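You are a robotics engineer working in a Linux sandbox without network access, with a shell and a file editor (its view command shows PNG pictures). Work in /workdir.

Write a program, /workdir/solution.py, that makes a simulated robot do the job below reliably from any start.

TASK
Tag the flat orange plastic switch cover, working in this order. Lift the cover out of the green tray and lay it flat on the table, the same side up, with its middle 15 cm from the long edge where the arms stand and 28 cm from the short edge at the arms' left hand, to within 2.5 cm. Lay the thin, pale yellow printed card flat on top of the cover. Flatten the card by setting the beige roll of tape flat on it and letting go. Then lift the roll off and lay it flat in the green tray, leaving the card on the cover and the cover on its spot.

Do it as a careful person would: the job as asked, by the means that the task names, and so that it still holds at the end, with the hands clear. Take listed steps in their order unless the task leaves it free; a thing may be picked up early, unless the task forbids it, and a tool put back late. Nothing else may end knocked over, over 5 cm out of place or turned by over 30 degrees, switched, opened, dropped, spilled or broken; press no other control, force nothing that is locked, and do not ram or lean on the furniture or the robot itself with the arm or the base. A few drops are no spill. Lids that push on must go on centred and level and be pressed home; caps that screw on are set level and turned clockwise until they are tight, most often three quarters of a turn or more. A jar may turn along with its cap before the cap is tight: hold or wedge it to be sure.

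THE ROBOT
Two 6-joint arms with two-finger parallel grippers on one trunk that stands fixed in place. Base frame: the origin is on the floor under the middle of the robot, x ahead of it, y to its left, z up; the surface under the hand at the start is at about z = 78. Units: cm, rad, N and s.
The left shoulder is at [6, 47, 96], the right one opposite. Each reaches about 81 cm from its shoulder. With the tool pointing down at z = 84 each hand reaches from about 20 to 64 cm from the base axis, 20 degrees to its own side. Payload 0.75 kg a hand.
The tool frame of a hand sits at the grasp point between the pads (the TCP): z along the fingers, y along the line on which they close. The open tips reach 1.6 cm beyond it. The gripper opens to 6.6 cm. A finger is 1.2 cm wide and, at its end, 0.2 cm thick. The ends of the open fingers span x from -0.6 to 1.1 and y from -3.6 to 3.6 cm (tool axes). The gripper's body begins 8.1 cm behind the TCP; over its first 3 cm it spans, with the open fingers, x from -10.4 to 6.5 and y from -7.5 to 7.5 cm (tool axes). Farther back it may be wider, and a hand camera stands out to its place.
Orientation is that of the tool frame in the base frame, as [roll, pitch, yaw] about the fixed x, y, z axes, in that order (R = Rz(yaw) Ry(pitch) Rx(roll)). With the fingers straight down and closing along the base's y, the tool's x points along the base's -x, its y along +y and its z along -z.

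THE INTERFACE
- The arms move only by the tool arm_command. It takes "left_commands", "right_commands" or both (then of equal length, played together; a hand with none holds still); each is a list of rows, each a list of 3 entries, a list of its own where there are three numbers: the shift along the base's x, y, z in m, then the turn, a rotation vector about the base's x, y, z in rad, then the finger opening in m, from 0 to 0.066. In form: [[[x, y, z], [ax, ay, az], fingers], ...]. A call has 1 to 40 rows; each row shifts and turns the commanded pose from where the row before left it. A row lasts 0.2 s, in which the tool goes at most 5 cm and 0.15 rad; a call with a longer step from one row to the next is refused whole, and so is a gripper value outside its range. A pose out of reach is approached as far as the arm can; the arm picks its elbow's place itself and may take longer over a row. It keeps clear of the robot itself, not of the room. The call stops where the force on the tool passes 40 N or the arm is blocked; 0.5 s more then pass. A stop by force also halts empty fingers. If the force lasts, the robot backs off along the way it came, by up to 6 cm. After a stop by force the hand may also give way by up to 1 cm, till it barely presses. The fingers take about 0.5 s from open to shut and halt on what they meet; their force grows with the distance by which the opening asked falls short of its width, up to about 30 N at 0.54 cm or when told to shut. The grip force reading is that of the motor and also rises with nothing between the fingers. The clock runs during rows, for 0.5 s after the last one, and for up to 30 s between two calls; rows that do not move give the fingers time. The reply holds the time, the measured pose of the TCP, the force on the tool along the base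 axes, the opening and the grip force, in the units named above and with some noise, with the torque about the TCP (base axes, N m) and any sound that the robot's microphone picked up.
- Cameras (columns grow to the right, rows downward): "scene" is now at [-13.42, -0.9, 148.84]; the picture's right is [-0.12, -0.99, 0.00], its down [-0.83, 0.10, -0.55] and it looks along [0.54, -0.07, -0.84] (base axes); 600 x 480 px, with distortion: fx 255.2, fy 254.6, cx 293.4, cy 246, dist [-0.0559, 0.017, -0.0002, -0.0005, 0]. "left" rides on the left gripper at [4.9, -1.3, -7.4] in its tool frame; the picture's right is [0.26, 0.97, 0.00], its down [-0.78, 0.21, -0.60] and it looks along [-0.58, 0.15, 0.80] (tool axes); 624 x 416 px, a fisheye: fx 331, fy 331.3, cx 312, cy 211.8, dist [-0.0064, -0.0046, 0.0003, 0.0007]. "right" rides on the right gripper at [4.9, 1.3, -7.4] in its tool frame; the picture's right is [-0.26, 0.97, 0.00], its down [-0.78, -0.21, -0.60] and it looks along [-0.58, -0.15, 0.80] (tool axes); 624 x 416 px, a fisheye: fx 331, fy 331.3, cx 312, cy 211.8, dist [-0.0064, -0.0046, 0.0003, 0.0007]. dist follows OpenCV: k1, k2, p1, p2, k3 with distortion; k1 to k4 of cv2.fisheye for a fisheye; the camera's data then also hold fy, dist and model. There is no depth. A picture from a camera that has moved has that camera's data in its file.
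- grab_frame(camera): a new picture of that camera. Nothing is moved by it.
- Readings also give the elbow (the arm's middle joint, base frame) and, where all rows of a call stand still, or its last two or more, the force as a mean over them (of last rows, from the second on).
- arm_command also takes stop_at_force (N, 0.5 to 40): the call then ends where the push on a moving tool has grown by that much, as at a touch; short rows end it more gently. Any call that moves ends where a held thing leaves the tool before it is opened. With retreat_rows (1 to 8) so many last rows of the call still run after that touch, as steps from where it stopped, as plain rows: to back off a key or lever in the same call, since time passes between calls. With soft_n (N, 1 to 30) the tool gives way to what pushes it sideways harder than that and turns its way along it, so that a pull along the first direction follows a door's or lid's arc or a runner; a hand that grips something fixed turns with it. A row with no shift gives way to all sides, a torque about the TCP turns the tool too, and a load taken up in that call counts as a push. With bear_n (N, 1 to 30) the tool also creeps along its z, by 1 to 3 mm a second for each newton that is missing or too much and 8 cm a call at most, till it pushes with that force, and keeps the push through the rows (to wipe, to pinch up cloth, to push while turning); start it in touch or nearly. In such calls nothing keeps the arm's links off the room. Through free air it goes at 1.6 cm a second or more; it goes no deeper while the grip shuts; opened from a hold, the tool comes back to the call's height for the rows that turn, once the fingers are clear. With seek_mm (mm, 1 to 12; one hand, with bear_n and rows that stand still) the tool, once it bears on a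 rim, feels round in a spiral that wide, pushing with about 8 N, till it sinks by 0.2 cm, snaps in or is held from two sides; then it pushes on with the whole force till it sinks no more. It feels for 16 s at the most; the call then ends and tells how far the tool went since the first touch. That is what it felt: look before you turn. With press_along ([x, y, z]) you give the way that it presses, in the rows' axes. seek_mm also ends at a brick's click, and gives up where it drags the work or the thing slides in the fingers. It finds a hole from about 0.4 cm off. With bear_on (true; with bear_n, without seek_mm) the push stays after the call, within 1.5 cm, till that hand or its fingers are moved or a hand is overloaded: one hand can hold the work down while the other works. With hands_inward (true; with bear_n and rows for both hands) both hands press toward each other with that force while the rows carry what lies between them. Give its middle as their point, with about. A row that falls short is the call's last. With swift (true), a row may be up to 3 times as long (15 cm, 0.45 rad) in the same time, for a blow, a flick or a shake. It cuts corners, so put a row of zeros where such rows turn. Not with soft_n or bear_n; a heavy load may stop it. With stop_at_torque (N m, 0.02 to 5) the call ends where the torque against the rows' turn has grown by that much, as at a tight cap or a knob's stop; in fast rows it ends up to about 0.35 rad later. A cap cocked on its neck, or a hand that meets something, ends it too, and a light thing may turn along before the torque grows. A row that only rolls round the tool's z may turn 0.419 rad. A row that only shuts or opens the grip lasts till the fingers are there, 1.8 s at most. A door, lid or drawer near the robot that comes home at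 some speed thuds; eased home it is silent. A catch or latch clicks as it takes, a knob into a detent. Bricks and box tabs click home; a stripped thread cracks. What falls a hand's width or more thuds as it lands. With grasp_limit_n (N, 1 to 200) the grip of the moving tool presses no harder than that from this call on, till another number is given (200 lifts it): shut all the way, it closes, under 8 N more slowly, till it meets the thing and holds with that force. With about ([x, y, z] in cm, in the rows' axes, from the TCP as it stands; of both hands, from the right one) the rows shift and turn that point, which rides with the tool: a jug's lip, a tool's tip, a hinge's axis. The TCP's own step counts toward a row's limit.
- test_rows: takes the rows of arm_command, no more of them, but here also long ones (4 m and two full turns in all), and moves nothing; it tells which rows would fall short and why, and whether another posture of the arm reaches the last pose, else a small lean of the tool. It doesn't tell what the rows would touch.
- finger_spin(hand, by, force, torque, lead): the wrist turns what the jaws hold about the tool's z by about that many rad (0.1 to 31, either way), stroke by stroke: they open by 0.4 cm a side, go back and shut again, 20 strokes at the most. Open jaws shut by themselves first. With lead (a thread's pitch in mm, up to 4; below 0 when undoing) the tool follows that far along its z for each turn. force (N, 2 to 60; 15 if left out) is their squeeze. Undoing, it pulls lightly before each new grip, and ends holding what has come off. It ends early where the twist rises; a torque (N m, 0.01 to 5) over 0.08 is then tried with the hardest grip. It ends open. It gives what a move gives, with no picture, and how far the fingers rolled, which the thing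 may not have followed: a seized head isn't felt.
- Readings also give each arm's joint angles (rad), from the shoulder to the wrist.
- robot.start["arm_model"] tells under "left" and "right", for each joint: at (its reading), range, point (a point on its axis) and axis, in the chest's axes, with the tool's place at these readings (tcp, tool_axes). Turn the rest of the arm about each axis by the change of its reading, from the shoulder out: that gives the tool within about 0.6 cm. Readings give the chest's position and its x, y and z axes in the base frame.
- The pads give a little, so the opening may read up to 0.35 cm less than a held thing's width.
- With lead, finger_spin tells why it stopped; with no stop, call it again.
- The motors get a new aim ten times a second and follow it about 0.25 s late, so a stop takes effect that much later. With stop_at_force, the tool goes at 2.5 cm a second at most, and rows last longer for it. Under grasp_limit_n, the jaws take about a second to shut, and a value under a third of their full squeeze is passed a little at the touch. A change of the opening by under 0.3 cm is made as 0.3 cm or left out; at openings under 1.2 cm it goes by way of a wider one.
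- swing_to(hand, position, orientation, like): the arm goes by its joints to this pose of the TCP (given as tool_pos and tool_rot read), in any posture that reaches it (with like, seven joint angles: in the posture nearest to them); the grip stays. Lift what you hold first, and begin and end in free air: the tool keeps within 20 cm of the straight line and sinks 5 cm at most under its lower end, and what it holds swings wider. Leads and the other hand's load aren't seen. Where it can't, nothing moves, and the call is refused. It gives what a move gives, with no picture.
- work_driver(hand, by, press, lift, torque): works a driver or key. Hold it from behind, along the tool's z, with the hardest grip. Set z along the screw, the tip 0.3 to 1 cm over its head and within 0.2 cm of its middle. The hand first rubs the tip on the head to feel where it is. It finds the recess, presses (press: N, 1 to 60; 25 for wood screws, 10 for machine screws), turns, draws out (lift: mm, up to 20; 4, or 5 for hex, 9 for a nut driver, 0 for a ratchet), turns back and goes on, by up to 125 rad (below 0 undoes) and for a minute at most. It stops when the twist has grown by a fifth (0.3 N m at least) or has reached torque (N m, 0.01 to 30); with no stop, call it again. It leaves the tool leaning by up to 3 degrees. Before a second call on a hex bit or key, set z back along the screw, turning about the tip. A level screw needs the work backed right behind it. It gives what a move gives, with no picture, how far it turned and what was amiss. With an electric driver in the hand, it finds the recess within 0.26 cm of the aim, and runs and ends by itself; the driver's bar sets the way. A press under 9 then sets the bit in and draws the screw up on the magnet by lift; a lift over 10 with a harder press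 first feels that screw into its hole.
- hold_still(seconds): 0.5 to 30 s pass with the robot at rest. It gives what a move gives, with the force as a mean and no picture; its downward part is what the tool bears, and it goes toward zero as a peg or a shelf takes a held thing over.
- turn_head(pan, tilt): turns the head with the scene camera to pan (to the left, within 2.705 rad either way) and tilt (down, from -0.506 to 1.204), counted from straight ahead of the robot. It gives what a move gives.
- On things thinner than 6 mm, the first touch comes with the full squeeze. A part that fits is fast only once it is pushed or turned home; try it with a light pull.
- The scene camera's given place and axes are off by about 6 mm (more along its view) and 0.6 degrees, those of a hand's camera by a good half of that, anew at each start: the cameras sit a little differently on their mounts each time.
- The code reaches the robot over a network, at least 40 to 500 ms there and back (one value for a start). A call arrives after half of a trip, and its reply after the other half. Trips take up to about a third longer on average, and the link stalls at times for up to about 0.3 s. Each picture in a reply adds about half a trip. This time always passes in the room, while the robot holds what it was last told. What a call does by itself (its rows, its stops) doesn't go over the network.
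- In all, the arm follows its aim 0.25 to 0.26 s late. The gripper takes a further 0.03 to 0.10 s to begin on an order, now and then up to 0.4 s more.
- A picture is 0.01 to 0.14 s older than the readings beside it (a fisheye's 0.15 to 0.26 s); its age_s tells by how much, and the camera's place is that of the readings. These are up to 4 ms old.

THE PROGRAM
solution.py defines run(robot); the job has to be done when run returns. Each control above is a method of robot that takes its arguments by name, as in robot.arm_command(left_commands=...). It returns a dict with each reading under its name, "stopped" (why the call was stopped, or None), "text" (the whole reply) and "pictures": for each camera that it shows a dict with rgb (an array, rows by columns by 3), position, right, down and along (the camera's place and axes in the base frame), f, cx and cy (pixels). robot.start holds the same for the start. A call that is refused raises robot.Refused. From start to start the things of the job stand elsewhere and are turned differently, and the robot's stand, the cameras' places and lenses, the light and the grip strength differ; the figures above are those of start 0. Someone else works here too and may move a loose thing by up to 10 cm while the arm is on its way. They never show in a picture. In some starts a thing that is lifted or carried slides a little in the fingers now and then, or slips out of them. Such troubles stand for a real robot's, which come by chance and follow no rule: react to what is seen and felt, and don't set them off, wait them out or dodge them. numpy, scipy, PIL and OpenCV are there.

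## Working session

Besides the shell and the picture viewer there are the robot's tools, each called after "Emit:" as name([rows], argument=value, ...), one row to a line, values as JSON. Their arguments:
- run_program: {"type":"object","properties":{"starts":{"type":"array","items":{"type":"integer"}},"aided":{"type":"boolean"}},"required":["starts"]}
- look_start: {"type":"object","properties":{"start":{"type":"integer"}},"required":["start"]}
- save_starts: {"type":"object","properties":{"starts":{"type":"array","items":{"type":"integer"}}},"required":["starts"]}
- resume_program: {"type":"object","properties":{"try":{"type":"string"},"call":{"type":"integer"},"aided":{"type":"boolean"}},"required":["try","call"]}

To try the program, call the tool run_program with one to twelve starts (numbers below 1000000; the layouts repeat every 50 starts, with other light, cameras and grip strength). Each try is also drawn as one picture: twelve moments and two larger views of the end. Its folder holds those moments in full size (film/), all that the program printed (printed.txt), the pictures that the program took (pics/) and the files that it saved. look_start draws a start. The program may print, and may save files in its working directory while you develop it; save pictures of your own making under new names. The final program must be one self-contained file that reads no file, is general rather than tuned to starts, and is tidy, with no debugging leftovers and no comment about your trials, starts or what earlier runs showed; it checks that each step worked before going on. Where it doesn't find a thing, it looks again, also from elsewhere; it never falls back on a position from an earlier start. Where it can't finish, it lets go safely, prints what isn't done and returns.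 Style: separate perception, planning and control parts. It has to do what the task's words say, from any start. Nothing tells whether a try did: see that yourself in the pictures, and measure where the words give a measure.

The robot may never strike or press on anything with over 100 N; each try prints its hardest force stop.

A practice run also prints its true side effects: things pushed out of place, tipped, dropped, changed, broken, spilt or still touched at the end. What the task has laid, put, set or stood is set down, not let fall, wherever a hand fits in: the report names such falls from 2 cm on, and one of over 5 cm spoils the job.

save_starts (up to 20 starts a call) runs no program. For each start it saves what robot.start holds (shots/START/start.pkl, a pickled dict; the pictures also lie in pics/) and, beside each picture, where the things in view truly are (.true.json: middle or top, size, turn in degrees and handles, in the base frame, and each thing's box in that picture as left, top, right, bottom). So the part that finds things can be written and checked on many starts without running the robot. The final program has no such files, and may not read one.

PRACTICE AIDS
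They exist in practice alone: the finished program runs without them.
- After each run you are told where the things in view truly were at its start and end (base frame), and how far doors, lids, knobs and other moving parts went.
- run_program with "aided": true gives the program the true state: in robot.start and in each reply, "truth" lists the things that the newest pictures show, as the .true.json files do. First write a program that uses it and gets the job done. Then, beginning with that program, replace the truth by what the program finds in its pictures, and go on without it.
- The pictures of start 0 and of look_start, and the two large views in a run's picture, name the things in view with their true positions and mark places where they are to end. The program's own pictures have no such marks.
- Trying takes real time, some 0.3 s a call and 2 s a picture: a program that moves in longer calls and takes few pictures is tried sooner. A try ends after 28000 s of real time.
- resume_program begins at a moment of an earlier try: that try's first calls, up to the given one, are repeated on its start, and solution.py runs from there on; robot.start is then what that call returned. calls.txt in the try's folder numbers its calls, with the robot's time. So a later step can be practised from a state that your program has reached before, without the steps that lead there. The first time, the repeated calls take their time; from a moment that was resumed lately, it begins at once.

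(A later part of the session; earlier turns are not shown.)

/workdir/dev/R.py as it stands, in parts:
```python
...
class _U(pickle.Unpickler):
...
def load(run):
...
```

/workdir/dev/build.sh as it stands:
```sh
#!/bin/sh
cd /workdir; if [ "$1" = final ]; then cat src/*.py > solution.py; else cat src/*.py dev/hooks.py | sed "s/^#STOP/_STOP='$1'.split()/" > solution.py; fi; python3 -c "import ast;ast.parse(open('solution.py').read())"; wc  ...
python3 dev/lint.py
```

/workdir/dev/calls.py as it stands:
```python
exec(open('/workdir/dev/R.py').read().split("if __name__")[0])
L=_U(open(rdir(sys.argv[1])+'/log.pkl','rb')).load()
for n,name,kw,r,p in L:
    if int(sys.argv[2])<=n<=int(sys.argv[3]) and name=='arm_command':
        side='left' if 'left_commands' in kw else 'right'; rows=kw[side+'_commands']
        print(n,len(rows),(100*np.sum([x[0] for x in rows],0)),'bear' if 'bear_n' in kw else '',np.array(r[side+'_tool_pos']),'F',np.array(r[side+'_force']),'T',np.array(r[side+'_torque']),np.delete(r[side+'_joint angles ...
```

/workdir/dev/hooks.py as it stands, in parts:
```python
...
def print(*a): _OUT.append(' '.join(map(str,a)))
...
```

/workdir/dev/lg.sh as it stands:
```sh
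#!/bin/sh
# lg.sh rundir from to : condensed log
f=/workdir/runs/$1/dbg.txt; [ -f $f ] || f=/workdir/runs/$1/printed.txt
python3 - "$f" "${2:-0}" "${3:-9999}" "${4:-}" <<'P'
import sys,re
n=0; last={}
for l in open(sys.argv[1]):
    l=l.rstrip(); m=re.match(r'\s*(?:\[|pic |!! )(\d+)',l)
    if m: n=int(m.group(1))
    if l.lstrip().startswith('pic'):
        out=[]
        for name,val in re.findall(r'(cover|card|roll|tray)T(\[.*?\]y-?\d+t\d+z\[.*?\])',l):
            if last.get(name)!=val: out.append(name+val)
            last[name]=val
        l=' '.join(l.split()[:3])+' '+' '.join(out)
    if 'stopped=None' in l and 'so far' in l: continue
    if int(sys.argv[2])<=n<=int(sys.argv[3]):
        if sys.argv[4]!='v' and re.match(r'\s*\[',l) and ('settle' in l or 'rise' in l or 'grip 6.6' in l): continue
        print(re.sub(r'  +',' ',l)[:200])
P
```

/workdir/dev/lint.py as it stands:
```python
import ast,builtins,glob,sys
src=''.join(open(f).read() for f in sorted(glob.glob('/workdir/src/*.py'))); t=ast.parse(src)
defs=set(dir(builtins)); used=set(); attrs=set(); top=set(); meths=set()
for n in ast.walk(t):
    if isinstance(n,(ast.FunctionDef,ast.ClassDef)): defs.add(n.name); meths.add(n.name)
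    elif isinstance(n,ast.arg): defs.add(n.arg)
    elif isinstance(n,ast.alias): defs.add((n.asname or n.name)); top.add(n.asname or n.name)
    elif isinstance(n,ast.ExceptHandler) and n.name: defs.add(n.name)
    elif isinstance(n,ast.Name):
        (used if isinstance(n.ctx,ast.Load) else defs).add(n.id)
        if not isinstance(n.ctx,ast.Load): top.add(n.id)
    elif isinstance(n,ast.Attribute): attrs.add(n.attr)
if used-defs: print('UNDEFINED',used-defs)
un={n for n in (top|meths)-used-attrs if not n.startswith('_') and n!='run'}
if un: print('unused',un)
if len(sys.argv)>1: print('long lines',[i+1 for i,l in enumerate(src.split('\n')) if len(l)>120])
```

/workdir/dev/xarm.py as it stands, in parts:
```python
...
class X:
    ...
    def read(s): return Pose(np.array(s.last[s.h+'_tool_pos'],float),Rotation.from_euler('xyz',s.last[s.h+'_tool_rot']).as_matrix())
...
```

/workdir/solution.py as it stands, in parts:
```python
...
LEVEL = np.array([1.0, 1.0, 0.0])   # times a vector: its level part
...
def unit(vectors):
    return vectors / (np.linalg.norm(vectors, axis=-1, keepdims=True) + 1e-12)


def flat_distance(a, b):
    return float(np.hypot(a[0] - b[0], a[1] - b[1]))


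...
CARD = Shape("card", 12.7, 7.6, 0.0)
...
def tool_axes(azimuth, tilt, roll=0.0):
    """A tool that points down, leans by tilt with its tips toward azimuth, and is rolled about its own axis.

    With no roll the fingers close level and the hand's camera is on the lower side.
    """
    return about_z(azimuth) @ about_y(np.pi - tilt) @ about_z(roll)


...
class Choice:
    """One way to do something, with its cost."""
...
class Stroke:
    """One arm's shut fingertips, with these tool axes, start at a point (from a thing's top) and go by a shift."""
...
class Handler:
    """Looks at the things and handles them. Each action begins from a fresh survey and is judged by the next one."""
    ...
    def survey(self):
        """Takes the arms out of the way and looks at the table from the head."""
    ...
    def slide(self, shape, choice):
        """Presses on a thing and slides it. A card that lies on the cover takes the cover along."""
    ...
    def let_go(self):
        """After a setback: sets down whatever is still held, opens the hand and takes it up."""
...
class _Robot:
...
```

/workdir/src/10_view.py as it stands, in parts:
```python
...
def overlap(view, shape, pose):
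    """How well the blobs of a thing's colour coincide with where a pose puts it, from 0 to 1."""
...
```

```bash
cd /workdir && dev/lg.sh 029_start63 28 110 | cut -c1-260 | head -70; grep -h "!!" runs/0*/dbg.txt | grep -v "stopped=None" | sed 's/[0-9.-]\+/N/g' | cut -c1-160 | sort | uniq -c | sort -rn | head -20
```

```text
 [28 t36] r at[47.58 -9.39 87.03] w6.60 put err[0.11 0.35 0.14][0.5 0.2 0.2]
pic 31 scene cover[49.3, -7.6, 78.9]y46t0z[78.0, 79.8]
SURVEY corner [34.48 19.9 78. ]y1 tray[ 19.57 -55.05 0. ]y-1 cover[ 14.55 -27.62 0. ]y45 card[ 27.16 -10.39 0. ]y10 roll[ 9.75 -16.63 0. ]y1
STEP move_card
PINCH None
DRAG 15.2 (array([-17.3 , 8.83, 0. ]), np.float64(34.0))
 [33 t50] l at[56.64 13.92 84.86] w6.60 swing_to err[-0.34 0.21 -1.43][1. 1.5 0.1] q [0.47 0.73 1.28 0.5 0.72 0.65]
pic 34 left 
 locate card exp [61.8 9.93 78. ]y11 -> [62.27 10.19 78. ]y11 lean[1.8 0. 3. ] rise-0.38 vis0.88 m1.00 odd0.9
pic 35 scene 
 inspect card rel [-0.07 -0.03 0. ][-0. -0. -0.1] vis0.70 m1.00 odd0.0
 [36 t53] l at[61.29 9.61 83.42] w0.00 slide err[ 0.01 -0.06 -0.41][0.2 0.4 0.2]
 [37 t54] l at[61.22 9.62 81.05] w0.00 slide err[-0.06 -0.05 0.22][-0. 0. 0.]
 [39 t58] l at[61.34 9.51 79.42] w0.00 touch_down F [-0.34, 0.27, 8.1]
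pic 40 left card[62.0, 9.5, 78.0]y-171t0z[78.0, 78.0]
 overlap 0.94
 [44 t71] l at[44.26 18.12 79.33] w0.00 rub [-17.3 8.83 0. ]
pic 48 scene card[44.6, 18.2, 78.0]y-172t0z[78.0, 78.0]
SURVEY corner [34.48 20.15 78. ]y1 tray[ 19.81 -55.21 0. ]y-0 cover[ 14.63 -27.78 0. ]y44 card[ 9.76 -2.08 0. ]y9 roll[ 9.83 -16.84 0. ]y1
STEP move_card
PINCH None
DRAG 10.5 (array([-0.01, 0.78, 0. ]), np.float64(10.0))
 [50 t85] l at[40.56 21.17 86.27] w6.60 swing_to err[-0.34 0.47 -1.14][0.7 1. 0.3] q [ 0.64 0.32 1.84 0. 0.83 -0. ]
pic 51 left 
 locate card exp [44.26 18.18 78. ]y9 -> [44.5 18.56 78. ]y9 lean[ 1.6 -1.8 1.9] rise-0.06 vis0.93 m1.00 odd0.5
pic 52 scene 
 inspect card rel [-0.04 -0.04 -0. ][ 0. 0. -0.3] vis0.51 m1.00 odd0.0
 [53 t88] l at[43.75 17. 84.16] w0.00 slide err[0.1 0.05 0. ][0.1 0.2 0. ]
 [54 t90] l at[43.39 17.08 81.14] w0.00 slide err[-0.26 0.13 -0.02][0. 0.5 0.1]
 [56 t94] l at[43.49 17. 79.84] w0.00 touch_down F [2.46, -2.0, 7.92]
pic 57 left card[44.6, 18.1, 78.0]y-172t0z[78.0, 78.0]
 overlap 0.96
 [61 t98] l at[43.43 17.72 79.82] w0.00 rub [-0.01 0.78 0. ]
pic 65 scene card[44.5, 18.9, 78.0]y-172t0z[78.0, 78.0]
SURVEY corner [34.44 20.18 78. ]y1 tray[ 19.85 -55.23 0. ]y-0 cover[ 14.72 -27.83 0. ]y46 card[ 9.72 -1.43 0. ]y8 roll[ 9.86 -16.86 0. ]y1
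STEP move_card
PINCH az-35 dip8 grip[-2.18 4.03 0. ] cost10.3
DRAG 17.1 (array([24.27, 0.39, 0. ]), np.float64(34.0))
 !! 69 arm_command stopped=None [('left hand out of reach, approached as far as the arm can', "row 17 (row 17: the arm would meet the robot's body; short by 0.4 cm and 0.017 rad)")]
 [69 t119] l at[28.28 25.03 87.86] w6.60 swing_to err[-1.45 -0.03 2.81][ 1.5 -0.1 4.6] q [ 1.16 0.45 2.87 0.62 -1.56 1.65]
pic 70 left 
 locate card exp [44.18 18.86 78. ]y8 -> [45.67 20.8 78. ]y8 lean[-1.4 -0.4 -1.5] rise-0.53 vis0.93 m0.96 odd0.6
pic 71 scene 
 inspect card rel [ 0. -0. 0.][ 0. -0. -0.] vis1.00 m1.00 odd0.1
 !! 72 arm_command stopped=None [('left hand out of reach, approached as far as the arm can', "row 2 (row 2: the arm would meet the robot's body; short by 1.7 cm and 0.017 rad)")]
 !! 73 arm_command stopped=None [('left hand out of reach, approached as far as the arm can', "row 1 (row 1: the arm would meet the robot's body; short by 1.7 cm and 0.0 rad)")]
 !! 74 arm_command stopped=None [('left hand out of reach, approached as far as the arm can', "row 1 (row 1: the arm would meet the robot's body; short by 1.9 cm and 0.0 rad)")]
 !! 75 arm_command stopped=None [('left hand out of reach, approached as far as the arm can', "row 1 (row 1: the arm would meet the robot's body; short by 1.7 cm and 0.0 rad)")]
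Setback: the left hand is held up by something
 !! 77 arm_command stopped=None [('left hand out of reach, approached as far as the arm can', "row 1 (row 1: the arm would meet the robot's body; short by 0.7 cm and 0.0 rad)")]
 !! 78 arm_command stopped=None [('left hand out of reach, approached as far as the arm can', "row 1 (row 1: the arm would meet the robot's body; short by 0.9 cm and 0.0 rad)")]
pic 82 scene 
SURVEY corner [34.38 19.9 78. ]y1 tray[ 19.66 -55.05 0. ]y-0 cover[ 14.6 -27.61 0. ]y44 card[ 9.78 -1.2 0. ]y7 roll[ 9.86 -16.63 0. ]y1
STEP move_card
PINCH az-35 dip8 grip[-2.18 4.03 0. ] cost10.8
DRAG 17.6 (array([28.22, 0.33, 0. ]), np.float64(46.0))
 !! 84 arm_command stopped=None [('left hand out of reach, approached as far as the arm can', "row 19 (row 19: the arm would meet the robot's body; short by 1.4 cm and 0.035 rad)")]
 [84 t143] l at[30.91 25.01 85.15] w6.60 swing_to err[ 1.18 -0.01 0.1 ][ 1.7 -0.6 1.9] q [ 0.93 0.62 2.8 0.36 -1.68 1.64]
pic 85 left 
 locate card exp [44.18 18.85 78. ]y8 -> [45.09 20.46 78. ]y8 lean[-2.7 1.8 -2.3] rise0.03 vis1.00 m0.98 odd0.7
pic 86 scene 
 inspect card rel [0. 0. 0.][ 0. -0. 0.1] vis1.00 m1.00 odd0.1
 !! 87 arm_command stopped=None [('left hand out of reach, approached as far as the arm can', "row 3 (row 3: the arm would meet the robot's body; short by 1.5 cm and 0.0 rad)")]
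 !! 88 arm_command stopped=None [('left hand out of reach, approached as far as the arm can', "row 1 (row 1: the arm would meet the robot's body; short by 1.7 cm and 0.017 rad)")]
 !! 89 arm_command stopped=None [('left hand out of reach, approached as far as the arm can', "row 1 (row 1: the arm would meet the robot's body; short by 1.8 cm and 0.017 rad)")]
Setback: the left hand is held up by something
 !! 91 arm_command stopped=None [('left hand out of reach, approached as far as the arm can', "row 2 (row 2: the arm would meet the robot's body; short by 1.0 cm and 0.017 rad)")]
 !! 92 arm_command stopped=None [('left hand out of reach, approached as far as the arm can', "row 1 (row 1: the arm would meet the robot's body; short by 0.9 cm and 0.0 rad)")]
 !! 93 arm_command stopped=None [('left hand out of reach, approached as far as the arm can', "row 1 (row 1: the arm would meet the robot's body; short by 1.0 cm and 0.0 rad)")]
pic 97 scene 
     31    !! N arm_command stopped=stopped in row N (left hand): the force on the tool passed its limit at N N (the readings are from after the stop); the commanded po
     12    !! N arm_command stopped=stopped in row N (right hand): the force on the tool passed its limit at N N (the readings are from after the stop); the commanded p
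      8    !! N arm_command stopped=stopped in row N (right hand): the held thing left the tool; the commanded pose is now the measured one [('stopped in row N (right h
      6    !! N arm_command stopped=stopped in row N (left hand): the held thing left the tool; the commanded pose is now the measured one [('stopped in row N (left han
```

```bash
cd /workdir && python3 dev/t22.py; python3 - <<'E'
import pickle,glob
s=pickle.load(open(glob.glob('shots/0/start.pkl')[0],'rb'))
print(s['arm_model']['left'])
E
```

```text
027_start60 tilt35 q3 0.63-1.32 q5 0.74-0.37 F[0.41, -0.02, 8.54] want[-3.94  9.73] err[-0.36  0.27]
026_start18 tilt37 q3 0.79-1.02 q5 0.77-0.67 F[-12.49, 4.26, 8.4] want[-1.56  2.66] err[-0.24 -0.06]
028_start61 tilt23 q3 0.80-1.30 q5 0.90-0.65 F[8.46, -4.58, 7.95] want[-4.07  5.53] err[-0.23 -0.23]
027_start50 tilt22 q3 0.81-1.12 q5 0.91-0.74 F[-4.81, 2.6, 8.4] want[-2.1   3.16] err[-0.3   0.04]
027_start61 tilt23 q3 0.82-1.33 q5 0.90-0.62 F[-17.4, 10.47, 7.02] want[-4.42  5.54] err[-0.08 -0.14]
029_start63 tilt36 q3 0.87-1.99 q5 0.78-0.38 F[-0.34, 0.27, 8.1] want[-17.3    8.83] err[-0.1  -0.13]
026_start23 tilt23 q3 0.88-1.15 q5 0.87-0.73 F[-8.17, 3.96, 7.93] want[-0.14  7.44] err[-0.26 -0.04]
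025_start13 tilt35 q3 0.90-1.44 q5 0.61-0.48 F[-0.63, 0.0, 7.48] want[ 9.29 23.1 ] err[-0.09  0.  ]
029_start71 tilt23 q3 0.90-1.26 q5 0.86-0.68 F[6.8, -4.39, 8.33] want[-3.37  3.08] err[0.07 0.12]
029_start68 tilt48 q3 0.92-1.23 q5 0.33-0.09 F[-13.43, 7.61, 8.55] want[-4.13 -0.03] err[4.13 0.03]
026_start28 tilt33 q3 0.94-0.99 q5 0.62-0.71 F[1.07, -0.58, 8.45] want[16.7  25.47] err[-0.1   0.13]
027_start58 tilt37 q3 0.95-1.42 q5 0.56-0.29 F[2.95, -0.77, 8.61] want[-3.33  8.61] err[-0.17 -0.11]
027_start54 tilt22 q3 0.96-1.14 q5 0.84-0.73 F[5.98, -3.63, 8.83] want[0.02 4.06] err[-0.42  0.14]
026_start27 tilt24 q3 0.98-1.32 q5 0.79-0.61 F[1.67, -1.16, 8.23] want[0.1  9.28] err[-0.2  -0.08]
026_start26 tilt32 q3 0.98-1.48 q5 0.73-0.53 F[1.62, 0.4, 8.88] want[-5.68  5.25] err[-0.12 -0.15]
026_start24 tilt10 q3 0.98-1.07 q5 1.06-1.02 F[4.96, -4.33, 9.21] want[ 7.7  14.51] err[-0.2   0.19]
029_start63 [ 1.15  0.46  2.88  0.62 -1.57  1.66]
027_start55 [-1.    0.61  2.77 -1.75 -1.29  1.23]
028_start55 [ 0.21  0.47  2.61 -0.49 -1.35  1.6 ]
027_start54 [ 0.34  0.49  2.49 -0.35 -1.27  1.63]
026_start29 [-0.05  0.5   2.44 -1.03 -1.31  1.76]
026_start20 [ 0.01  0.52  2.4  -0.84 -1.27  1.75]
028_start51 [ 0.04  0.51  2.37 -1.08 -1.29  1.81]
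025_start13 [ 0.17  0.52  2.36 -0.83 -1.23  1.77]
{'at': [0.94754, 0.50807, 0.0, 0.91246, -0.00017, 1.73433, 0.9451], 'range': [[-3.05433, 3.05433], [-1.81514, 1.22173], [0.0, 0.0], [0.03491, 3.10669], [-3.05433, 3.05433], [-1.8326, 2.19911], [-3.05433, 3.05433]], 'point': [[6.0, 47.0, -4.8], [6.0, 47.0, 0.0], [6.0, 47.0, 0.0], [17.56, 30.92, 23.31], [29.1, 14.87, 26.31], [34.87, 6.84, 27.8], [34.79, 6.95, 17.33]], 'axis': [[0.0, 0.0, -1.0], [0.812, 0.5837, 0.0], [0.0, 0.0, 0.0], [0.812, 0.5837, 0.0], [-0.5771, 0.8029, -0.1496], [0.812, 0.5837, 0.0001], [0.0077, -0.0109, 0.9999]], 'slides': [False, False, False, False, False, False, False], 'tcp': [34.72, 7.06, 7.83], 'tool_axes': [[-1.0, 0.0016, 0.0069], [0.0016, 0.9999, 0.0109], [-0.0069, 0.0109, -0.9999]]}
```

```bash
cd /workdir && dev/lg.sh 029_start68 28 125 v | cut -c1-230 | head -90; python3 dev/calls.py 029_start68 66 90
```

```text
 [28 t49] r at[48.09 -4.96 86.51] w6.59 put err[ 0.07 -0.05 -0.21][-0.2 0.1 0.2]
pic 31 scene cover[49.7, -2.0, 78.9]y61t0z[78.0, 79.8]
SURVEY corner [36.03 26.15 78. ]y0 tray[ 21.17 -56.37 0. ]y0 cover[ 15.24 -27.76 0. ]y61 card[36.65 -5.36 0. ]y30 roll[19.9 -7.08 0. ]y-8
STEP move_card
PINCH None
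DRAG 13.9 (array([-2.66, 2.77, 0. ]), np.float64(46.0))
 [32 t59] l at[ 38.99 48.66 114.27] w6.59 grip 6.6 0.1
 [33 t64] l at[69.82 28.51 82.91] w6.59 swing_to err[-0.18 0.36 -2.04][0.1 2.4 0.1] q [ 0.14 0.95 1.01 0.8 0.74 -2.77]
pic 34 left card[76.2, 15.2, 78.0]y30t0z[78.0, 78.0]
 locate card exp [72.71 21.03 78. ]y30 -> None nofit
 locate card exp [72.71 21.03 78. ]y30 -> None nofit
Setback: the left hand doesn't see the card where it was
 [35 t69] l at[70.12 28.31 90.44] w6.59 rise err[ 0.3 -0.2 -0.47][ 0.1 0.2 -0.5]
pic 38 scene 
SURVEY corner [35.77 26.15 78. ]y0 tray[ 21.29 -56.41 0. ]y-0 cover[ 15.44 -27.78 0. ]y61 card[ 42.88 -10.24 0. ]y29 roll[20.36 -7.08 0. ]y1
STEP move_card
PINCH None
DRAG inf None
LEG roll left tilt10lo [56.19 19.25 78. ]y-44 -> [42.83 19.21 78. ]y-45
LEG roll left tilt10lo [56.19 19.25 78. ]y-44 -> [42.83 19.21 78. ]y-45
 [39 t80] l at[ 39.65 48.33 115.2 ] w6.59 grip 6.6 0.0
 [40 t84] l at[53. 22.57 91.25] w6.59 swing_to err[-0.15 0.42 -0.96][0.2 0.9 0.6] q [ 0.46 0.56 1.26 0.06 1.17 -0.31]
pic 41 left 
 locate roll exp [56.19 19.25 78. ]y-44 -> [54.39 18.25 78. ]y-44 lean[ 2.3 -0.6 0. ] rise-0.12 vis0.84 m0.98 odd0.6
pic 42 scene 
 inspect roll rel [-0.08 -0.04 0. ][ 0. -0. 0.] vis0.82 m1.00 odd0.1
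 [43 t89] l at[50.44 15.4 88.31] w4.42 pick err[-0.11 -0.09 -0.02][ 0.2 0.1 -0.3]
 [44 t90] l at[50.77 15.1 85.52] w4.42 settle err[-0.16 -0.03 0.15][-0.3 -0.3 0.1]
 [45 t92] l at[50.65 15.19 85.09] w4.42 settle err[-0.28 0.06 -0.28][0.1 0.2 0.1]
 [46 t93] l at[50.71 15.14 85.19] w4.42 settle err[-0.22 0.01 -0.18][0.2 0.6 0.1]
 [47 t94] l at[51.01 15.08 85.44] w4.42 settle err[ 0.08 -0.05 0.07][ 0.2 0. -0.1]
pic 48 left 
 locate roll exp [54.39 18.25 78. ]y-44 -> [54.25 18.33 78. ]y-44 lean[ 2.3 -0.7 0. ] rise-0.22 vis0.72 m0.99 odd0.5
 [49 t98] l at[51.44 14.75 80.63] w4.42 pick err[ 0.08 0.09 -0.25][ 0.1 -0.2 0. ]
 [50 t99] l at[51.43 14.66 80.61] w1.90 grip 0.0 18.9
 [51 t101] l at[51.27 14.7 83.82] w1.90 carry err[-0.16 0.04 -0.79][ 0.5 1.1 -0.1]
pic 52 left roll[54.2, 18.1, 83.6]y52t1z[81.1, 86.1]
 inspect roll rel [ 0.08 -0.14 -0.04][ 0.9 -1.7 0. ] vis0.51 m0.85 odd0.2
 [53 t108] l at[40.49 14.7 86.02] w1.90 carry err[ 0.53 -0.08 1.31][-0.2 -1.6 0.8]
pic 54 left roll[43.5, 18.1, 85.8]y52t0z[83.3, 88.2]
 inspect roll rel [-0.04 0.01 -0.03][0. 0.2 0. ] vis0.51 m0.84 odd0.0
 [55 t113] l at[38.02 14.82 84.68] w1.90 carry err[-0.07 0.05 -0.06][-0. -0.2 -0.2]
pic 56 left roll[41.1, 18.2, 84.4]y50t1z[81.9, 86.9]
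 inspect roll rel [ 0. -0.03 0.02][-0.1 -0.2 0. ] vis0.51 m0.85 odd0.0
pic 57 scene roll[41.0, 18.2, 84.4]y50t1z[81.9, 86.9]
 inspect roll rel None nofit
 [58 t119] l at[38.13 14.55 82.23] w1.90 settle err[ 0.02 -0.23 0.32][-0.6 -0.5 -0.2]
 [60 t124] l at[38.23 14.51 80.76] w1.90 touch_down F [1.46, -2.5, 6.41]
 [61 t125] l at[38.2 14.54 80.6 ] w4.41 grip 4.4 0.1
 [62 t128] l at[37.63 15.33 87.59] w4.41 put err[ 0.15 -0.12 0.09][-0. -0.1 -0.2]
pic 65 scene roll[41.3, 17.8, 80.4]y50t0z[78.0, 82.8]
SURVEY corner [35.87 25.93 78. ]y1 tray[ 21.07 -56.24 0. ]y-0 cover[ 15.27 -27.6 0. ]y60 card[ 42.78 -10.11 0. ]y29 roll[ 6.88 -7.25 0. ]y4
STEP move_card
PINCH None
DRAG 20.5 (array([-4.78, -0.05, 0. ]), np.float64(46.0))
 [66 t141] l at[ 39.91 48.37 114.27] w6.59 grip 6.6 0.1
 [67 t145] l at[70.73 16.89 82.67] w6.59 swing_to err[-0.42 0.11 -2.28][1.1 1.7 0.8] q [ 0.45 1.04 0.83 -0.1 0.51 1.7 ]
pic 68 left 
 locate card exp [78.75 16.28 78. ]y30 -> [76.31 15.56 78. ]y30 lean[ 2.2 -0.3 -1. ] rise-0.30 vis0.81 m1.00 odd0.8
pic 69 scene 
 inspect card rel None nofit
 [70 t149] l at[69.99 16.15 83.11] w0.00 slide err[ 0.08 0.09 -0.5 ][0.1 0.3 0.2]
 [71 t151] l at[69.69 16.07 81.44] w0.00 slide err[-0.22 0.01 0.83][-0.1 -0.4 -0.1]
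 [73 t156] l at[69.75 15.97 79.11] w0.00 touch_down F [-14.01, 8.05, 9.09]
pic 74 left card[76.3, 15.1, 78.0]y30t0z[78.0, 78.1]
 overlap 0.97
 !! 80 arm_command stopped=stopped in row 4 (left hand): the force on the tool passed its limit at 40 N (the readings are from after the stop); the commanded pose is now the measured one [('stopped in
 [80 t168] l at[65.57 15.93 79.07] w0.00 rub [-4.78 -0.05 0. ]
 [81 t170] l at[65.36 16.38 84.98] w0.00 rise err[-0.21 0.45 -0.09][0.9 0.3 0.6]
pic 84 scene card[76.2, 15.2, 78.0]y30t0z[78.0, 78.0]
SURVEY corner [36.13 26.15 78. ]y0 tray[ 21.07 -56.37 0. ]y0 cover[ 15.12 -27.76 0. ]y61 card[ 42.53 -10.15 0. ]y30 roll[ 6.67 -7.45 0. ]y5
STEP move_card
PINCH None
DRAG 20.5 (array([-4.53, -0.03, 0. ]), np.float64(46.0))
 [85 t183] l at[ 39.55 48.3 114.52] w6.57 grip 6.6 0.0
 [86 t187] l at[70.67 17.17 83.29] w6.57 swing_to err[-0.46 0.39 -1.66][1.9 2. 1.3] q [ 0.45 1.03 0.83 -0.12 0.53 1.71]
pic 87 left 
 locate card exp [78.73 16.28 78. ]y30 -> [76.27 15.54 78. ]y30 lean[ 2.2 -0.3 -1. ] rise-0.29 vis0.81 m1.00 odd0.8
pic 88 scene 
 inspect card rel None nofit
 [89 t192] l at[70.01 16.06 83.06] w0.00 slide err[ 0.13 0.02 -0.55][0. 0.4 0. ]
 [90 t193] l at[69.69 15.98 81.46] w0.00 slide err[-0.19 -0.06 0.85][-0.5 -0.7 -0.1]
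 [92 t198] l at[69.71 15.94 79.14] w0.00 touch_down F [-15.98, 9.3, 9.43]
pic 93 left card[76.2, 15.1, 78.0]y30t0z[78.0, 78.1]
 overlap 0.96
 !! 99 arm_command stopped=stopped in row 3 (left hand): the force on the tool passed its limit at 40 N (the readings are from after the stop); the commanded pose is now the measured one [('stopped in
 [99 t210] l at[65.68 15.77 79.14] w0.00 rub [-4.53 -0.03 0. ]
 [100 t212] l at[65.75 15.94 85.15] w0.00 rise err[0.07 0.17 0.01][0.6 0.1 0.6]
pic 103 scene card[76.1, 15.2, 78.0]y30t0z[78.0, 78.0]
SURVEY corner [36.13 25.93 78. ]y1 tray[ 20.93 -56.19 0. ]y-0 cover[ 15.07 -27.57 0. ]y60 card[42.48 -9.98 0. ]y30 roll[ 6.65 -7.24 0. ]y5
66 3 [0. 0. 0.]  [ 39.91  48.37 114.49] F [ 8.2 -0.8  3.2] T [-0.01  0.37  0.07] [-0.04 -0.34  1.71 -0.01  1.31  0.01] 
67 16 [ 31.57 -31.69 -31.41]  [70.73 16.89 82.67] F [-24.5  13.    4.4] T [0.09 0.38 0.05] [ 0.45  1.04  0.83 -0.1   0.51  1.7 ] 
70 9 [-0.68 -0.91  3.4 ]  [69.99 16.15 83.41] F [ 30.4 -14.2  -6.9] T [0.1  0.41 0.04] [ 0.46  0.99  0.92 -0.07  0.42  1.72] 
71 4 [-0.55  0.11 -5.1 ]  [69.69 16.07 81.74] F [ 1.9 -2.   4.3] T [0.26 0.32 0.  ] [ 0.46  1.01  0.96 -0.08  0.35  1.73] 
72 10 [0. 0. 0.] bear [69.73 15.98 79.42] F [-13.4   7.2   9.7] T [0.06 0.34 0.08] [ 0.46  1.05  0.96 -0.09  0.3   1.74] 
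73 5 [0. 0. 0.] bear [69.75 15.97 79.41] F [-13.6   9.    9.3] T [-0.1   0.02  0.05] [ 0.46  1.05  0.96 -0.1   0.3   1.74] 
75 11 [-4.3  -0.05  0.  ] bear [66.89 16.25 79.33] F [ 18.  -13.1   5. ] T [0.19 0.1  0.19] [ 0.48  0.95  1.21 -0.45  0.12  2.11] 
76 5 [-1.53 -0.27  0.  ] bear [65.89 16.18 79.33] F [11.5 -7.3  7. ] T [ 1.06  1.87 -0.18] [ 0.5   0.92  1.27 -0.85  0.09  2.5 ] 
77 3 [-0.73 -0.21  0.  ] bear [65.58 16.24 79.39] F [10.5 -2.4  9.4] T [ 1.08  2.22 -0.47] [ 0.5   0.91  1.3  -1.13  0.09  2.78] 
78 3 [-0.48 -0.26  0.  ] bear [65.58 16.33 79.49] F [ 3.6  7.8 21.1] T [ 0.97  3.81 -1.36] [ 0.5   0.91  1.31 -1.38  0.09  3.04] 
79 3 [-0.48 -0.33  0.  ] bear [65.41 16.37 79.51] F [15.2  4.   8.9] T [ 0.6   2.44 -1.08] [ 0.5   0.9   1.32 -1.39  0.09  3.05] 
80 4 [3.19 1.51 0.  ]  [65.57 15.93 79.37] F [-2.8  1.7  8.2] T [ 0.42  0.9  -0.06] [ 0.5   0.92  1.29 -1.02  0.09  2.68] stopped in row 4 (le
81 6 [0.2  0.04 8.06]  [65.36 16.38 85.28] F [ 1.8  0.2 -9.3] T [-0.16 -0.26 -0.16] [ 0.5   0.79  1.31 -0.52  0.19  2.16] 
82 15 [-26.84  32.39  26.73]  [ 39.72  48.26 114.91] F [12.7 -0.4  7.7] T [ 0.1  -0.31  0.08] [-0.07 -0.31  1.66  0.05  1.38 -0.02] 
85 3 [0. 0. 0.]  [ 39.55  48.3  114.82] F [10.  -0.1  4.1] T [-0.02 -0.14  0.02] [-0.07 -0.32  1.66  0.05  1.39 -0.02] 
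86 16 [ 32.07 -31.5  -31.23]  [70.67 17.17 83.29] F [-25.5  13.4   5. ] T [0.02 0.31 0.05] [ 0.45  1.03  0.83 -0.12  0.53  1.71] 
89 9 [-0.67 -1.24  2.77]  [70.01 16.06 83.35] F [ 29.3 -14.9  -5.9] T [0.19 0.25 0.  ] [ 0.46  1.    0.92 -0.07  0.42  1.71] 
90 4 [-0.62  0.19 -5.14]  [69.69 15.98 81.75] F [ 6.7 -2.3  4.9] T [0.07 0.39 0.08] [ 0.46  1.01  0.97 -0.09  0.34  1.74] 
```

```bash
cd /workdir && python3 dev/R.py 2 1 029_start68:68,74,93,65 && grep -n "touch_down\|rub \|DRAG\|card\[" runs/029_start68/dbg.txt | cut -c1-150 | sed -n 1,70p | grep -v SURVEY | grep "DRAG\|touch_down\|rub" | head -40
```

```text
33:  [26 t45] r at[49.8  -1.9  81.11] w5.89 touch_down F [3.45, 3.37, 8.14]
40:DRAG 13.9 (array([-2.66,  2.77,  0.  ]), np.float64(46.0))
52:DRAG inf None
82:  [60 t124] l at[38.23 14.51 80.76] w1.90 touch_down F [1.46, -2.5, 6.41]
89:DRAG 20.5 (array([-4.78, -0.05,  0.  ]), np.float64(46.0))
98:  [73 t156] l at[69.75 15.97 79.11] w0.00 touch_down F [-14.01, 8.05, 9.09]
102:  [80 t168] l at[65.57 15.93 79.07] w0.00 rub [-4.78 -0.05  0.  ]
108:DRAG 20.5 (array([-4.53, -0.03,  0.  ]), np.float64(46.0))
117:  [92 t198] l at[69.71 15.94 79.14] w0.00 touch_down F [-15.98, 9.3, 9.43]
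121:  [99 t210] l at[65.68 15.77 79.14] w0.00 rub [-4.53 -0.03  0.  ]
127:DRAG 20.4 (array([-4.48, -0.04,  0.  ]), np.float64(46.0))
136:  [111 t241] l at[69.6  15.78 79.09] w0.00 touch_down F [-17.28, 9.24, 9.64]
140:  [118 t253] l at[65.73 16.   79.16] w0.00 rub [-4.48 -0.04  0.  ]
146:DRAG 20.0 (array([-4.51, -0.05,  0.  ]), np.float64(46.0))
155:  [130 t284] l at[69.38 15.28 79.17] w0.00 touch_down F [-17.71, 10.11, 8.71]
159:  [137 t297] l at[65.59 15.22 79.28] w0.00 rub [-4.51 -0.05  0.  ]
165:DRAG 19.5 (array([-4.1 , -0.03,  0.  ]), np.float64(46.0))
174:  [149 t328] l at[69.77 15.19 79.67] w0.00 touch_down F [-15.17, 8.77, 8.95]
178:  [156 t340] l at[66.63 15.28 79.45] w0.00 rub [-4.1  -0.03  0.  ]
184:DRAG 19.6 (array([-4.05, -0.04,  0.  ]), np.float64(46.0))
193:  [168 t371] l at[69.37 15.49 79.68] w0.00 touch_down F [-10.1, 5.37, 8.76]
197:  [175 t383] l at[66.05 15.86 79.64] w0.00 rub [-4.05 -0.04  0.  ]
203:DRAG 19.7 (array([-4.03, -0.02,  0.  ]), np.float64(46.0))
212:  [187 t413] l at[69.28 15.28 79.58] w0.00 touch_down F [-4.93, 3.58, 9.1]
216:  [194 t425] l at[66.18 15.37 79.39] w0.00 rub [-4.03 -0.02  0.  ]
222:DRAG 19.8 (array([-4.03, -0.04,  0.  ]), np.float64(46.0))
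231:  [206 t456] l at[69.15 15.41 79.61] w0.00 touch_down F [-11.12, 6.18, 8.79]
235:  [213 t468] l at[65.91 15.88 79.66] w0.00 rub [-4.03 -0.04  0.  ]
241:DRAG 19.8 (array([-4.05, -0.04,  0.  ]), np.float64(46.0))
250:  [225 t499] l at[69.33 15.21 79.52] w0.00 touch_down F [-18.11, 9.86, 9.19]
254:  [232 t511] l at[66.19 15.26 79.28] w0.00 rub [-4.05 -0.04  0.  ]
260:DRAG 19.9 (array([-4.29, -0.05,  0.  ]), np.float64(46.0))
269:  [244 t543] l at[69.27 15.53 79.61] w0.00 touch_down F [-3.66, 2.06, 8.09]
273:  [251 t554] l at[65.67 15.84 79.59] w0.00 rub [-4.29 -0.05  0.  ]
279:DRAG 20.0 (array([-4.11, -0.04,  0.  ]), np.float64(46.0))
288:  [263 t585] l at[69.45 15.1  79.62] w0.00 touch_down F [-16.6, 9.18, 8.73]
292:  [270 t597] l at[66.2  15.33 79.53] w0.00 rub [-4.11 -0.04  0.  ]
298:DRAG 20.0 (array([-4.15, -0.03,  0.  ]), np.float64(46.0))
307:  [282 t628] l at[69.62 15.29 79.56] w0.00 touch_down F [-5.17, 3.74, 8.78]
311:  [289 t641] l at[66.37 15.45 79.41] w0.00 rub [-4.15 -0.03  0.  ]
```

View /tmp/m.png

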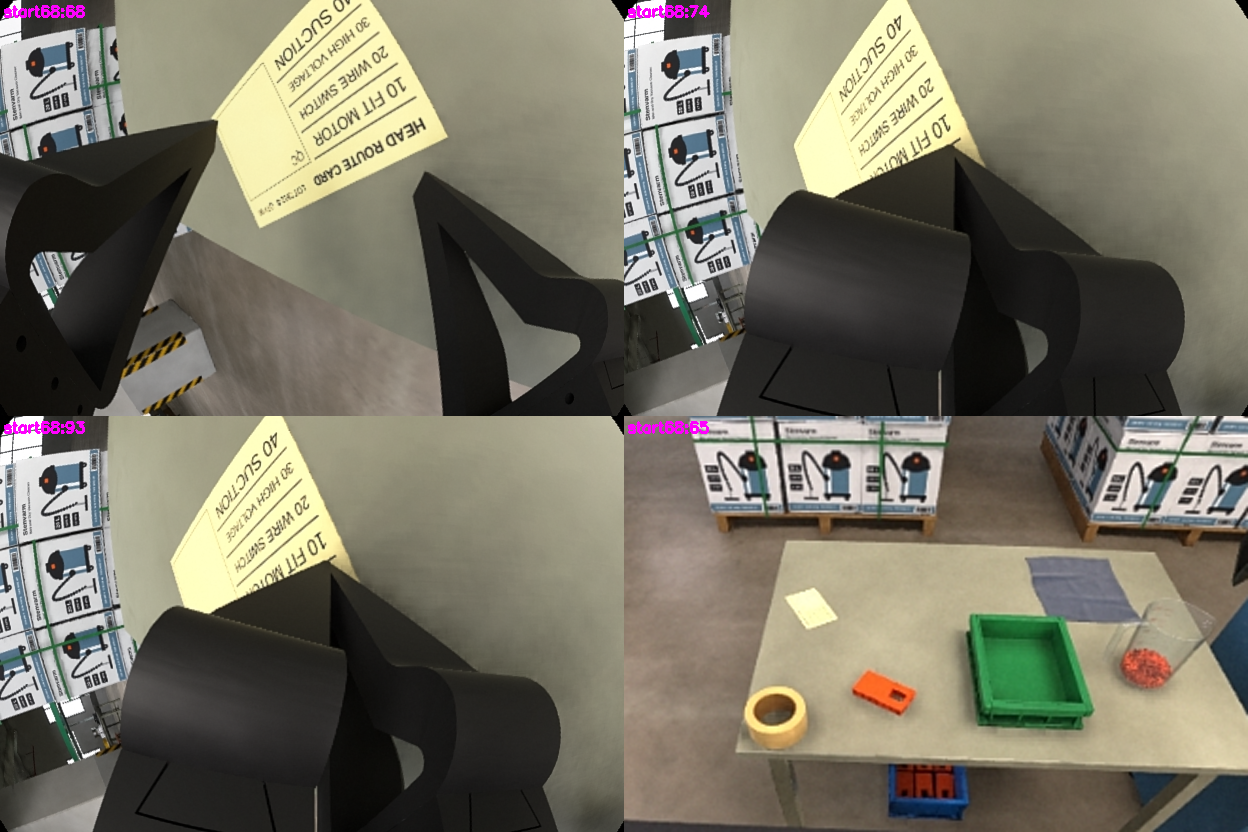

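```bash
cd /workdir && cat > dev/t24.py <<'E'
exec(open('/workdir/dev/R.py').read().split("if __name__")[0])
rows=[]
for run in sorted(glob.glob(sys.argv[1] if len(sys.argv)>1 else '/workdir/runs/0[12]*')):
    try: txt=open(run+'/dbg.txt').read(); L={x[0]:x for x in _U(open(run+'/log.pkl','rb')).load()}
    except Exception: continue
    def tr(n,d):
        while n in L:
            for t in L[n][3].get('truth',[]) or []:
                if t['name']=='head route card' and 'centre' in t and L[n][1]=='grab_frame': return np.array(t['centre'])
            n+=d
    for m in re.finditer(r'\[(\d+) t\d+\] (\w) at.*touch_down F (\[.*\])\n.*\n +overlap.*\n(?: +!!.*\n)* +\[(\d+) t.*rub \[(.*)\]',txt):
        a,b=int(m[1]),int(m[4]); side={'l':'left','r':'right'}[m[2]]; sh=np.array([float(x) for x in m[5].split()])
        qa,qb=[np.delete(L[k][3][side+'_joint angles'],2) for k in (a,b)]; p0,p1=tr(a+1,-1),tr(b+2,1)
        A=Rotation.from_euler('xyz',L[a][3][side+'_tool_rot']).as_matrix()
        tilt=np.degrees(np.arccos(-A[2,2]))
        if p0 is not None and p1 is not None: rows.append((abs(A[2,1]),f"{run[-12:]} tilt{tilt:.0f} xdip{np.degrees(np.arcsin(-A[2,0])):.0f} ydip{np.degrees(np.arcsin(A[2,1])):.0f} q3 {qa[2]:.2f}-{qb[2]:.2f} q5 {qa[4]:.2f}-{qb[4]:.2f} z{L[a][3][side+'_tool_pos'][2]} want{sh[:2]} err{(p1-p0-sh)[:2]}"))
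for _,r in sorted(rows)[::-1][:int(sys.argv[2]) if len(sys.argv)>2 else 45]: print(r)
print(len(rows))
E
python3 dev/t24.py
```

```text
/029_start68 tilt48 xdip2 ydip48 q3 0.98-1.27 q5 0.27-0.11 z79.41 want[-4.18 -0.04] err[3.98 0.04]
/029_start68 tilt48 xdip-2 ydip-48 q3 0.97-1.28 q5 0.29-0.08 z79.43 want[-4.53 -0.03] err[4.43 0.13]
/029_start68 tilt48 xdip2 ydip48 q3 0.97-1.28 q5 0.29-0.09 z79.45 want[-4.51 -0.05] err[4.31 0.05]
/029_start68 tilt48 xdip-2 ydip-48 q3 0.97-1.28 q5 0.29-0.09 z79.41 want[-4.48 -0.04] err[4.28 0.04]
/029_start68 tilt48 xdip-2 ydip-48 q3 0.96-1.29 q5 0.30-0.09 z79.41 want[-4.78 -0.05] err[4.68 0.15]
/027_start57 tilt37 xdip-2 ydip-37 q3 1.09-1.21 q5 0.71-0.70 z79.94 want[-0.35  4.13] err[-0.25  0.17]
/026_start18 tilt37 xdip1 ydip37 q3 0.79-1.02 q5 0.77-0.67 z79.79 want[-1.56  2.66] err[-0.24 -0.06]
/027_start58 tilt37 xdip-4 ydip36 q3 0.95-1.42 q5 0.56-0.29 z79.91 want[-3.33  8.61] err[-0.17 -0.11]
/029_start63 tilt36 xdip-1 ydip-36 q3 0.87-1.99 q5 0.78-0.38 z79.8 want[-17.3    8.83] err[-0.1  -0.13]
/027_start60 tilt35 xdip-3 ydip35 q3 0.63-1.32 q5 0.74-0.37 z79.34 want[-3.94  9.73] err[-0.36  0.27]
/029_start66 tilt35 xdip0 ydip35 q3 1.00-1.47 q5 0.70-0.49 z79.54 want[-6.37  2.82] err[-0.13 -0.02]
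/026_start28 tilt33 xdip0 ydip33 q3 0.94-0.99 q5 0.62-0.71 z79.11 want[16.7  25.47] err[-0.1   0.13]
/026_start21 tilt32 xdip5 ydip-32 q3 1.13-1.48 q5 0.63-0.48 z78.93 want[-4.59  3.3 ] err[0.09 0.  ]
/029_start68 tilt48 xdip33 ydip30 q3 0.95-1.25 q5 0.30-0.12 z79.87 want[-4.28 -0.05] err[4.28 0.05]
/029_start68 tilt48 xdip34 ydip30 q3 0.96-1.26 q5 0.29-0.10 z79.84 want[-4.15 -0.03] err[4.15 0.03]
/029_start68 tilt49 xdip34 ydip30 q3 0.94-1.24 q5 0.30-0.10 z79.88 want[-4.1  -0.03] err[4.1  0.03]
/029_start68 tilt48 xdip34 ydip30 q3 0.97-1.26 q5 0.30-0.13 z79.86 want[-4.05 -0.04] err[4.05 0.04]
/029_start68 tilt48 xdip33 ydip30 q3 0.97-1.25 q5 0.30-0.13 z79.84 want[-4.03 -0.02] err[4.03 0.02]
/029_start68 tilt48 xdip33 ydip30 q3 0.94-1.24 q5 0.32-0.11 z79.87 want[-4.16 -0.04] err[4.16 0.04]
/029_start68 tilt48 xdip34 ydip30 q3 0.94-1.24 q5 0.30-0.10 z79.88 want[-4.1  -0.03] err[4.1  0.03]
/029_start68 tilt47 xdip33 ydip30 q3 0.95-1.24 q5 0.33-0.14 z79.86 want[-4.18 -0.03] err[4.08 0.03]
/029_start68 tilt48 xdip33 ydip30 q3 0.94-1.24 q5 0.32-0.11 z79.87 want[-4.1  -0.03] err[4.1  0.03]
/029_start68 tilt48 xdip34 ydip30 q3 0.93-1.24 q5 0.31-0.10 z79.88 want[-4.17 -0.03] err[4.07 0.03]
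/029_start68 tilt47 xdip33 ydip30 q3 0.96-1.26 q5 0.33-0.13 z79.86 want[-4.34 -0.04] err[4.34 0.04]
/029_start68 tilt48 xdip34 ydip30 q3 0.95-1.24 q5 0.31-0.11 z79.88 want[-4.11 -0.04] err[4.11 0.04]
/029_start68 tilt47 xdip33 ydip29 q3 0.96-1.26 q5 0.32-0.12 z79.89 want[-4.39 -0.04] err[4.39 0.04]
/029_start68 tilt48 xdip34 ydip29 q3 0.92-1.23 q5 0.33-0.09 z79.9 want[-4.13 -0.03] err[4.13 0.03]
/029_start68 tilt47 xdip33 ydip29 q3 0.96-1.26 q5 0.33-0.13 z79.87 want[-4.38 -0.04] err[4.28 0.04]
/029_start68 tilt47 xdip33 ydip29 q3 0.97-1.25 q5 0.33-0.14 z79.87 want[-4.03 -0.04] err[4.03 0.04]
/029_start68 tilt47 xdip33 ydip29 q3 0.94-1.24 q5 0.33-0.12 z79.86 want[-4.1  -0.03] err[4.1  0.03]
/029_start68 tilt47 xdip33 ydip29 q3 0.95-1.24 q5 0.33-0.13 z79.87 want[-4.05 -0.04] err[4.05 0.04]
/029_start68 tilt47 xdip33 ydip29 q3 0.95-1.26 q5 0.34-0.13 z79.89 want[-4.33 -0.05] err[4.33 0.05]
/029_start68 tilt46 xdip32 ydip29 q3 0.96-1.26 q5 0.34-0.14 z79.87 want[-4.29 -0.05] err[4.29 0.05]
/029_start68 tilt46 xdip33 ydip29 q3 0.96-1.25 q5 0.34-0.14 z79.88 want[-4.1  -0.04] err[4.1  0.04]
/026_start25 tilt37 xdip23 ydip27 q3 0.98-1.47 q5 0.66-0.54 z80.29 want[-5.79  9.85] err[-0.21 -0.65]
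/029_start62 tilt33 xdip19 ydip26 q3 1.07-1.23 q5 0.68-0.63 z79.38 want[-0.49  4.24] err[-0.41 -0.04]
/029_start73 tilt36 xdip24 ydip25 q3 1.08-1.52 q5 0.68-0.56 z80.08 want[-4.83  7.59] err[-0.17 -0.19]
/027_start51 tilt24 xdip1 ydip24 q3 1.20-1.33 q5 0.67-0.60 z79.69 want[-0.02  3.4 ] err[-0.38  0.  ]
/028_start51 tilt24 xdip1 ydip24 q3 1.16-1.45 q5 0.70-0.54 z79.7 want[-3.3   3.25] err[-0.2  -0.25]
/029_start72 tilt32 xdip19 ydip24 q3 0.98-1.71 q5 0.73-0.39 z79.18 want[-11.79   2.44] err[0.39 0.36]
/026_start22 tilt31 xdip19 ydip24 q3 0.99-1.53 q5 0.73-0.47 z79.18 want[-7.78  2.45] err[0.08 0.25]
/028_start61 tilt23 xdip-0 ydip23 q3 0.80-1.30 q5 0.90-0.65 z79.58 want[-4.07  5.53] err[-0.23 -0.23]
/027_start61 tilt23 xdip-0 ydip23 q3 0.82-1.33 q5 0.90-0.62 z79.59 want[-4.42  5.54] err[-0.08 -0.14]
/029_start70 tilt23 xdip0 ydip23 q3 1.10-1.29 q5 0.76-0.67 z79.61 want[0.   5.83] err[-0.3   0.07]
/026_start23 tilt23 xdip1 ydip23 q3 0.88-1.15 q5 0.87-0.73 z79.64 want[-0.14  7.44] err[-0.26 -0.04]
102
```

```bash
cd /workdir && cat > dev/e6.py <<'E'

def run(robot):
    r=_Robot(robot); h=Handler(r); res=[]
    for tilt,roll,frac,L in EXP:
        try:
            sc=h.survey(); p0=np.array(_T[CARD]['centre']); y0=_T[CARD]['yaw']
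            pl=h.planners[0]; card=sc.poses[CARD]
            pts=CARD.corners*[0.78,0.64,0]@card.axes.T
            point=frac*min(pts,key=lambda p:flat_distance(card.position+p,pl.model.shoulder))
            toward=card.position+point-pl.model.shoulder
            axes=tool_axes(np.arctan2(toward[1],toward[0]),np.radians(tilt),np.radians(roll))
            shift=-L*unit(toward*LEVEL)
            h.slide(CARD,Choice(0.0,then=Stroke('left',axes,point,shift)))
            h.survey()
            res.append(f"t{tilt} r{roll} f{frac} want{shift[:2]} got{(np.array(_T[CARD]['centre'])-p0)[:2]} turn{_T[CARD]['yaw']-y0:.0f}")
        except Exception as e:
            res.append(f"t{tilt} r{roll} f{frac} {e}")
            with suppress(Exception): h.let_go()
    pickle.dump(_LOG,open('log.pkl','wb')); open('dbg.txt','w').write('\n'.join(_OUT)+'\n')
    builtins.print('\n'.join(res))
E
dev/build.sh && cat dev/e6.py >> solution.py && echo "EXP=[(46,90,0,1.5),(46,0,0,1.5),(41,90,0,1.5),(34,90,1,1.5),(22,90,1,1.5)]" >> solution.py
```

```text
2109 solution.py
```

Emit:
resume_program(try="029_start63", call=30, aided=true)

```text
start 63: the program ran to its end; ended at 182 s after 98 calls; force stops 0; side effects: none; picture: runs/030_start63/film.png
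truly, at the start (base frame, cm): blank switch cover middle [54.3, -35.0, 79.7], turned 0.0 degrees; moulder table top [55.0, -30.0, 78.0], turned 0.0 degrees; head route card middle [61.9, 9.6, 78.0], turned -171.0 degrees; tape roll middle [44.6, 3.4, 80.4], turned -179.0 degrees; moulder good tray top [54.3, -35.0, 78.8], turned 0.0 degrees; moulder good tray middle [54.3, -35.0, 81.0], turned 0.0 degrees; measuring jug middle [57.3, -60.0, 85.2], turned 90.0 degrees
truly, at the end (base frame, cm): blank switch cover middle [49.3, -7.6, 78.9], turned 46.0 degrees; moulder table top [55.0, -30.0, 78.0], turned 0.0 degrees; head route card middle [58.5, 11.7, 78.0], turned -172.0 degrees; tape roll middle [44.6, 3.4, 80.4], turned -179.0 degrees; moulder good tray top [54.3, -35.0, 78.8], turned 0.0 degrees; measuring jug middle [57.3, -60.0, 85.2], turned 90.0 degrees; moulder good tray middle [54.3, -35.0, 81.0], turned 0.0 degrees
t46 r90 f0 want[-1.25  0.83] got[0. 0.] turn0
t46 r0 f0 want[-1.25  0.83] got[0. 0.] turn0
t41 r90 f0 want[-1.25  0.83] got[-1.1  0.7] turn0
t34 r90 f1 want[-1.23  0.87] got[-1.1  0.7] turn0
t22 r90 f1 want[-1.22  0.87] got[-1.2  0.7] turn-1
```

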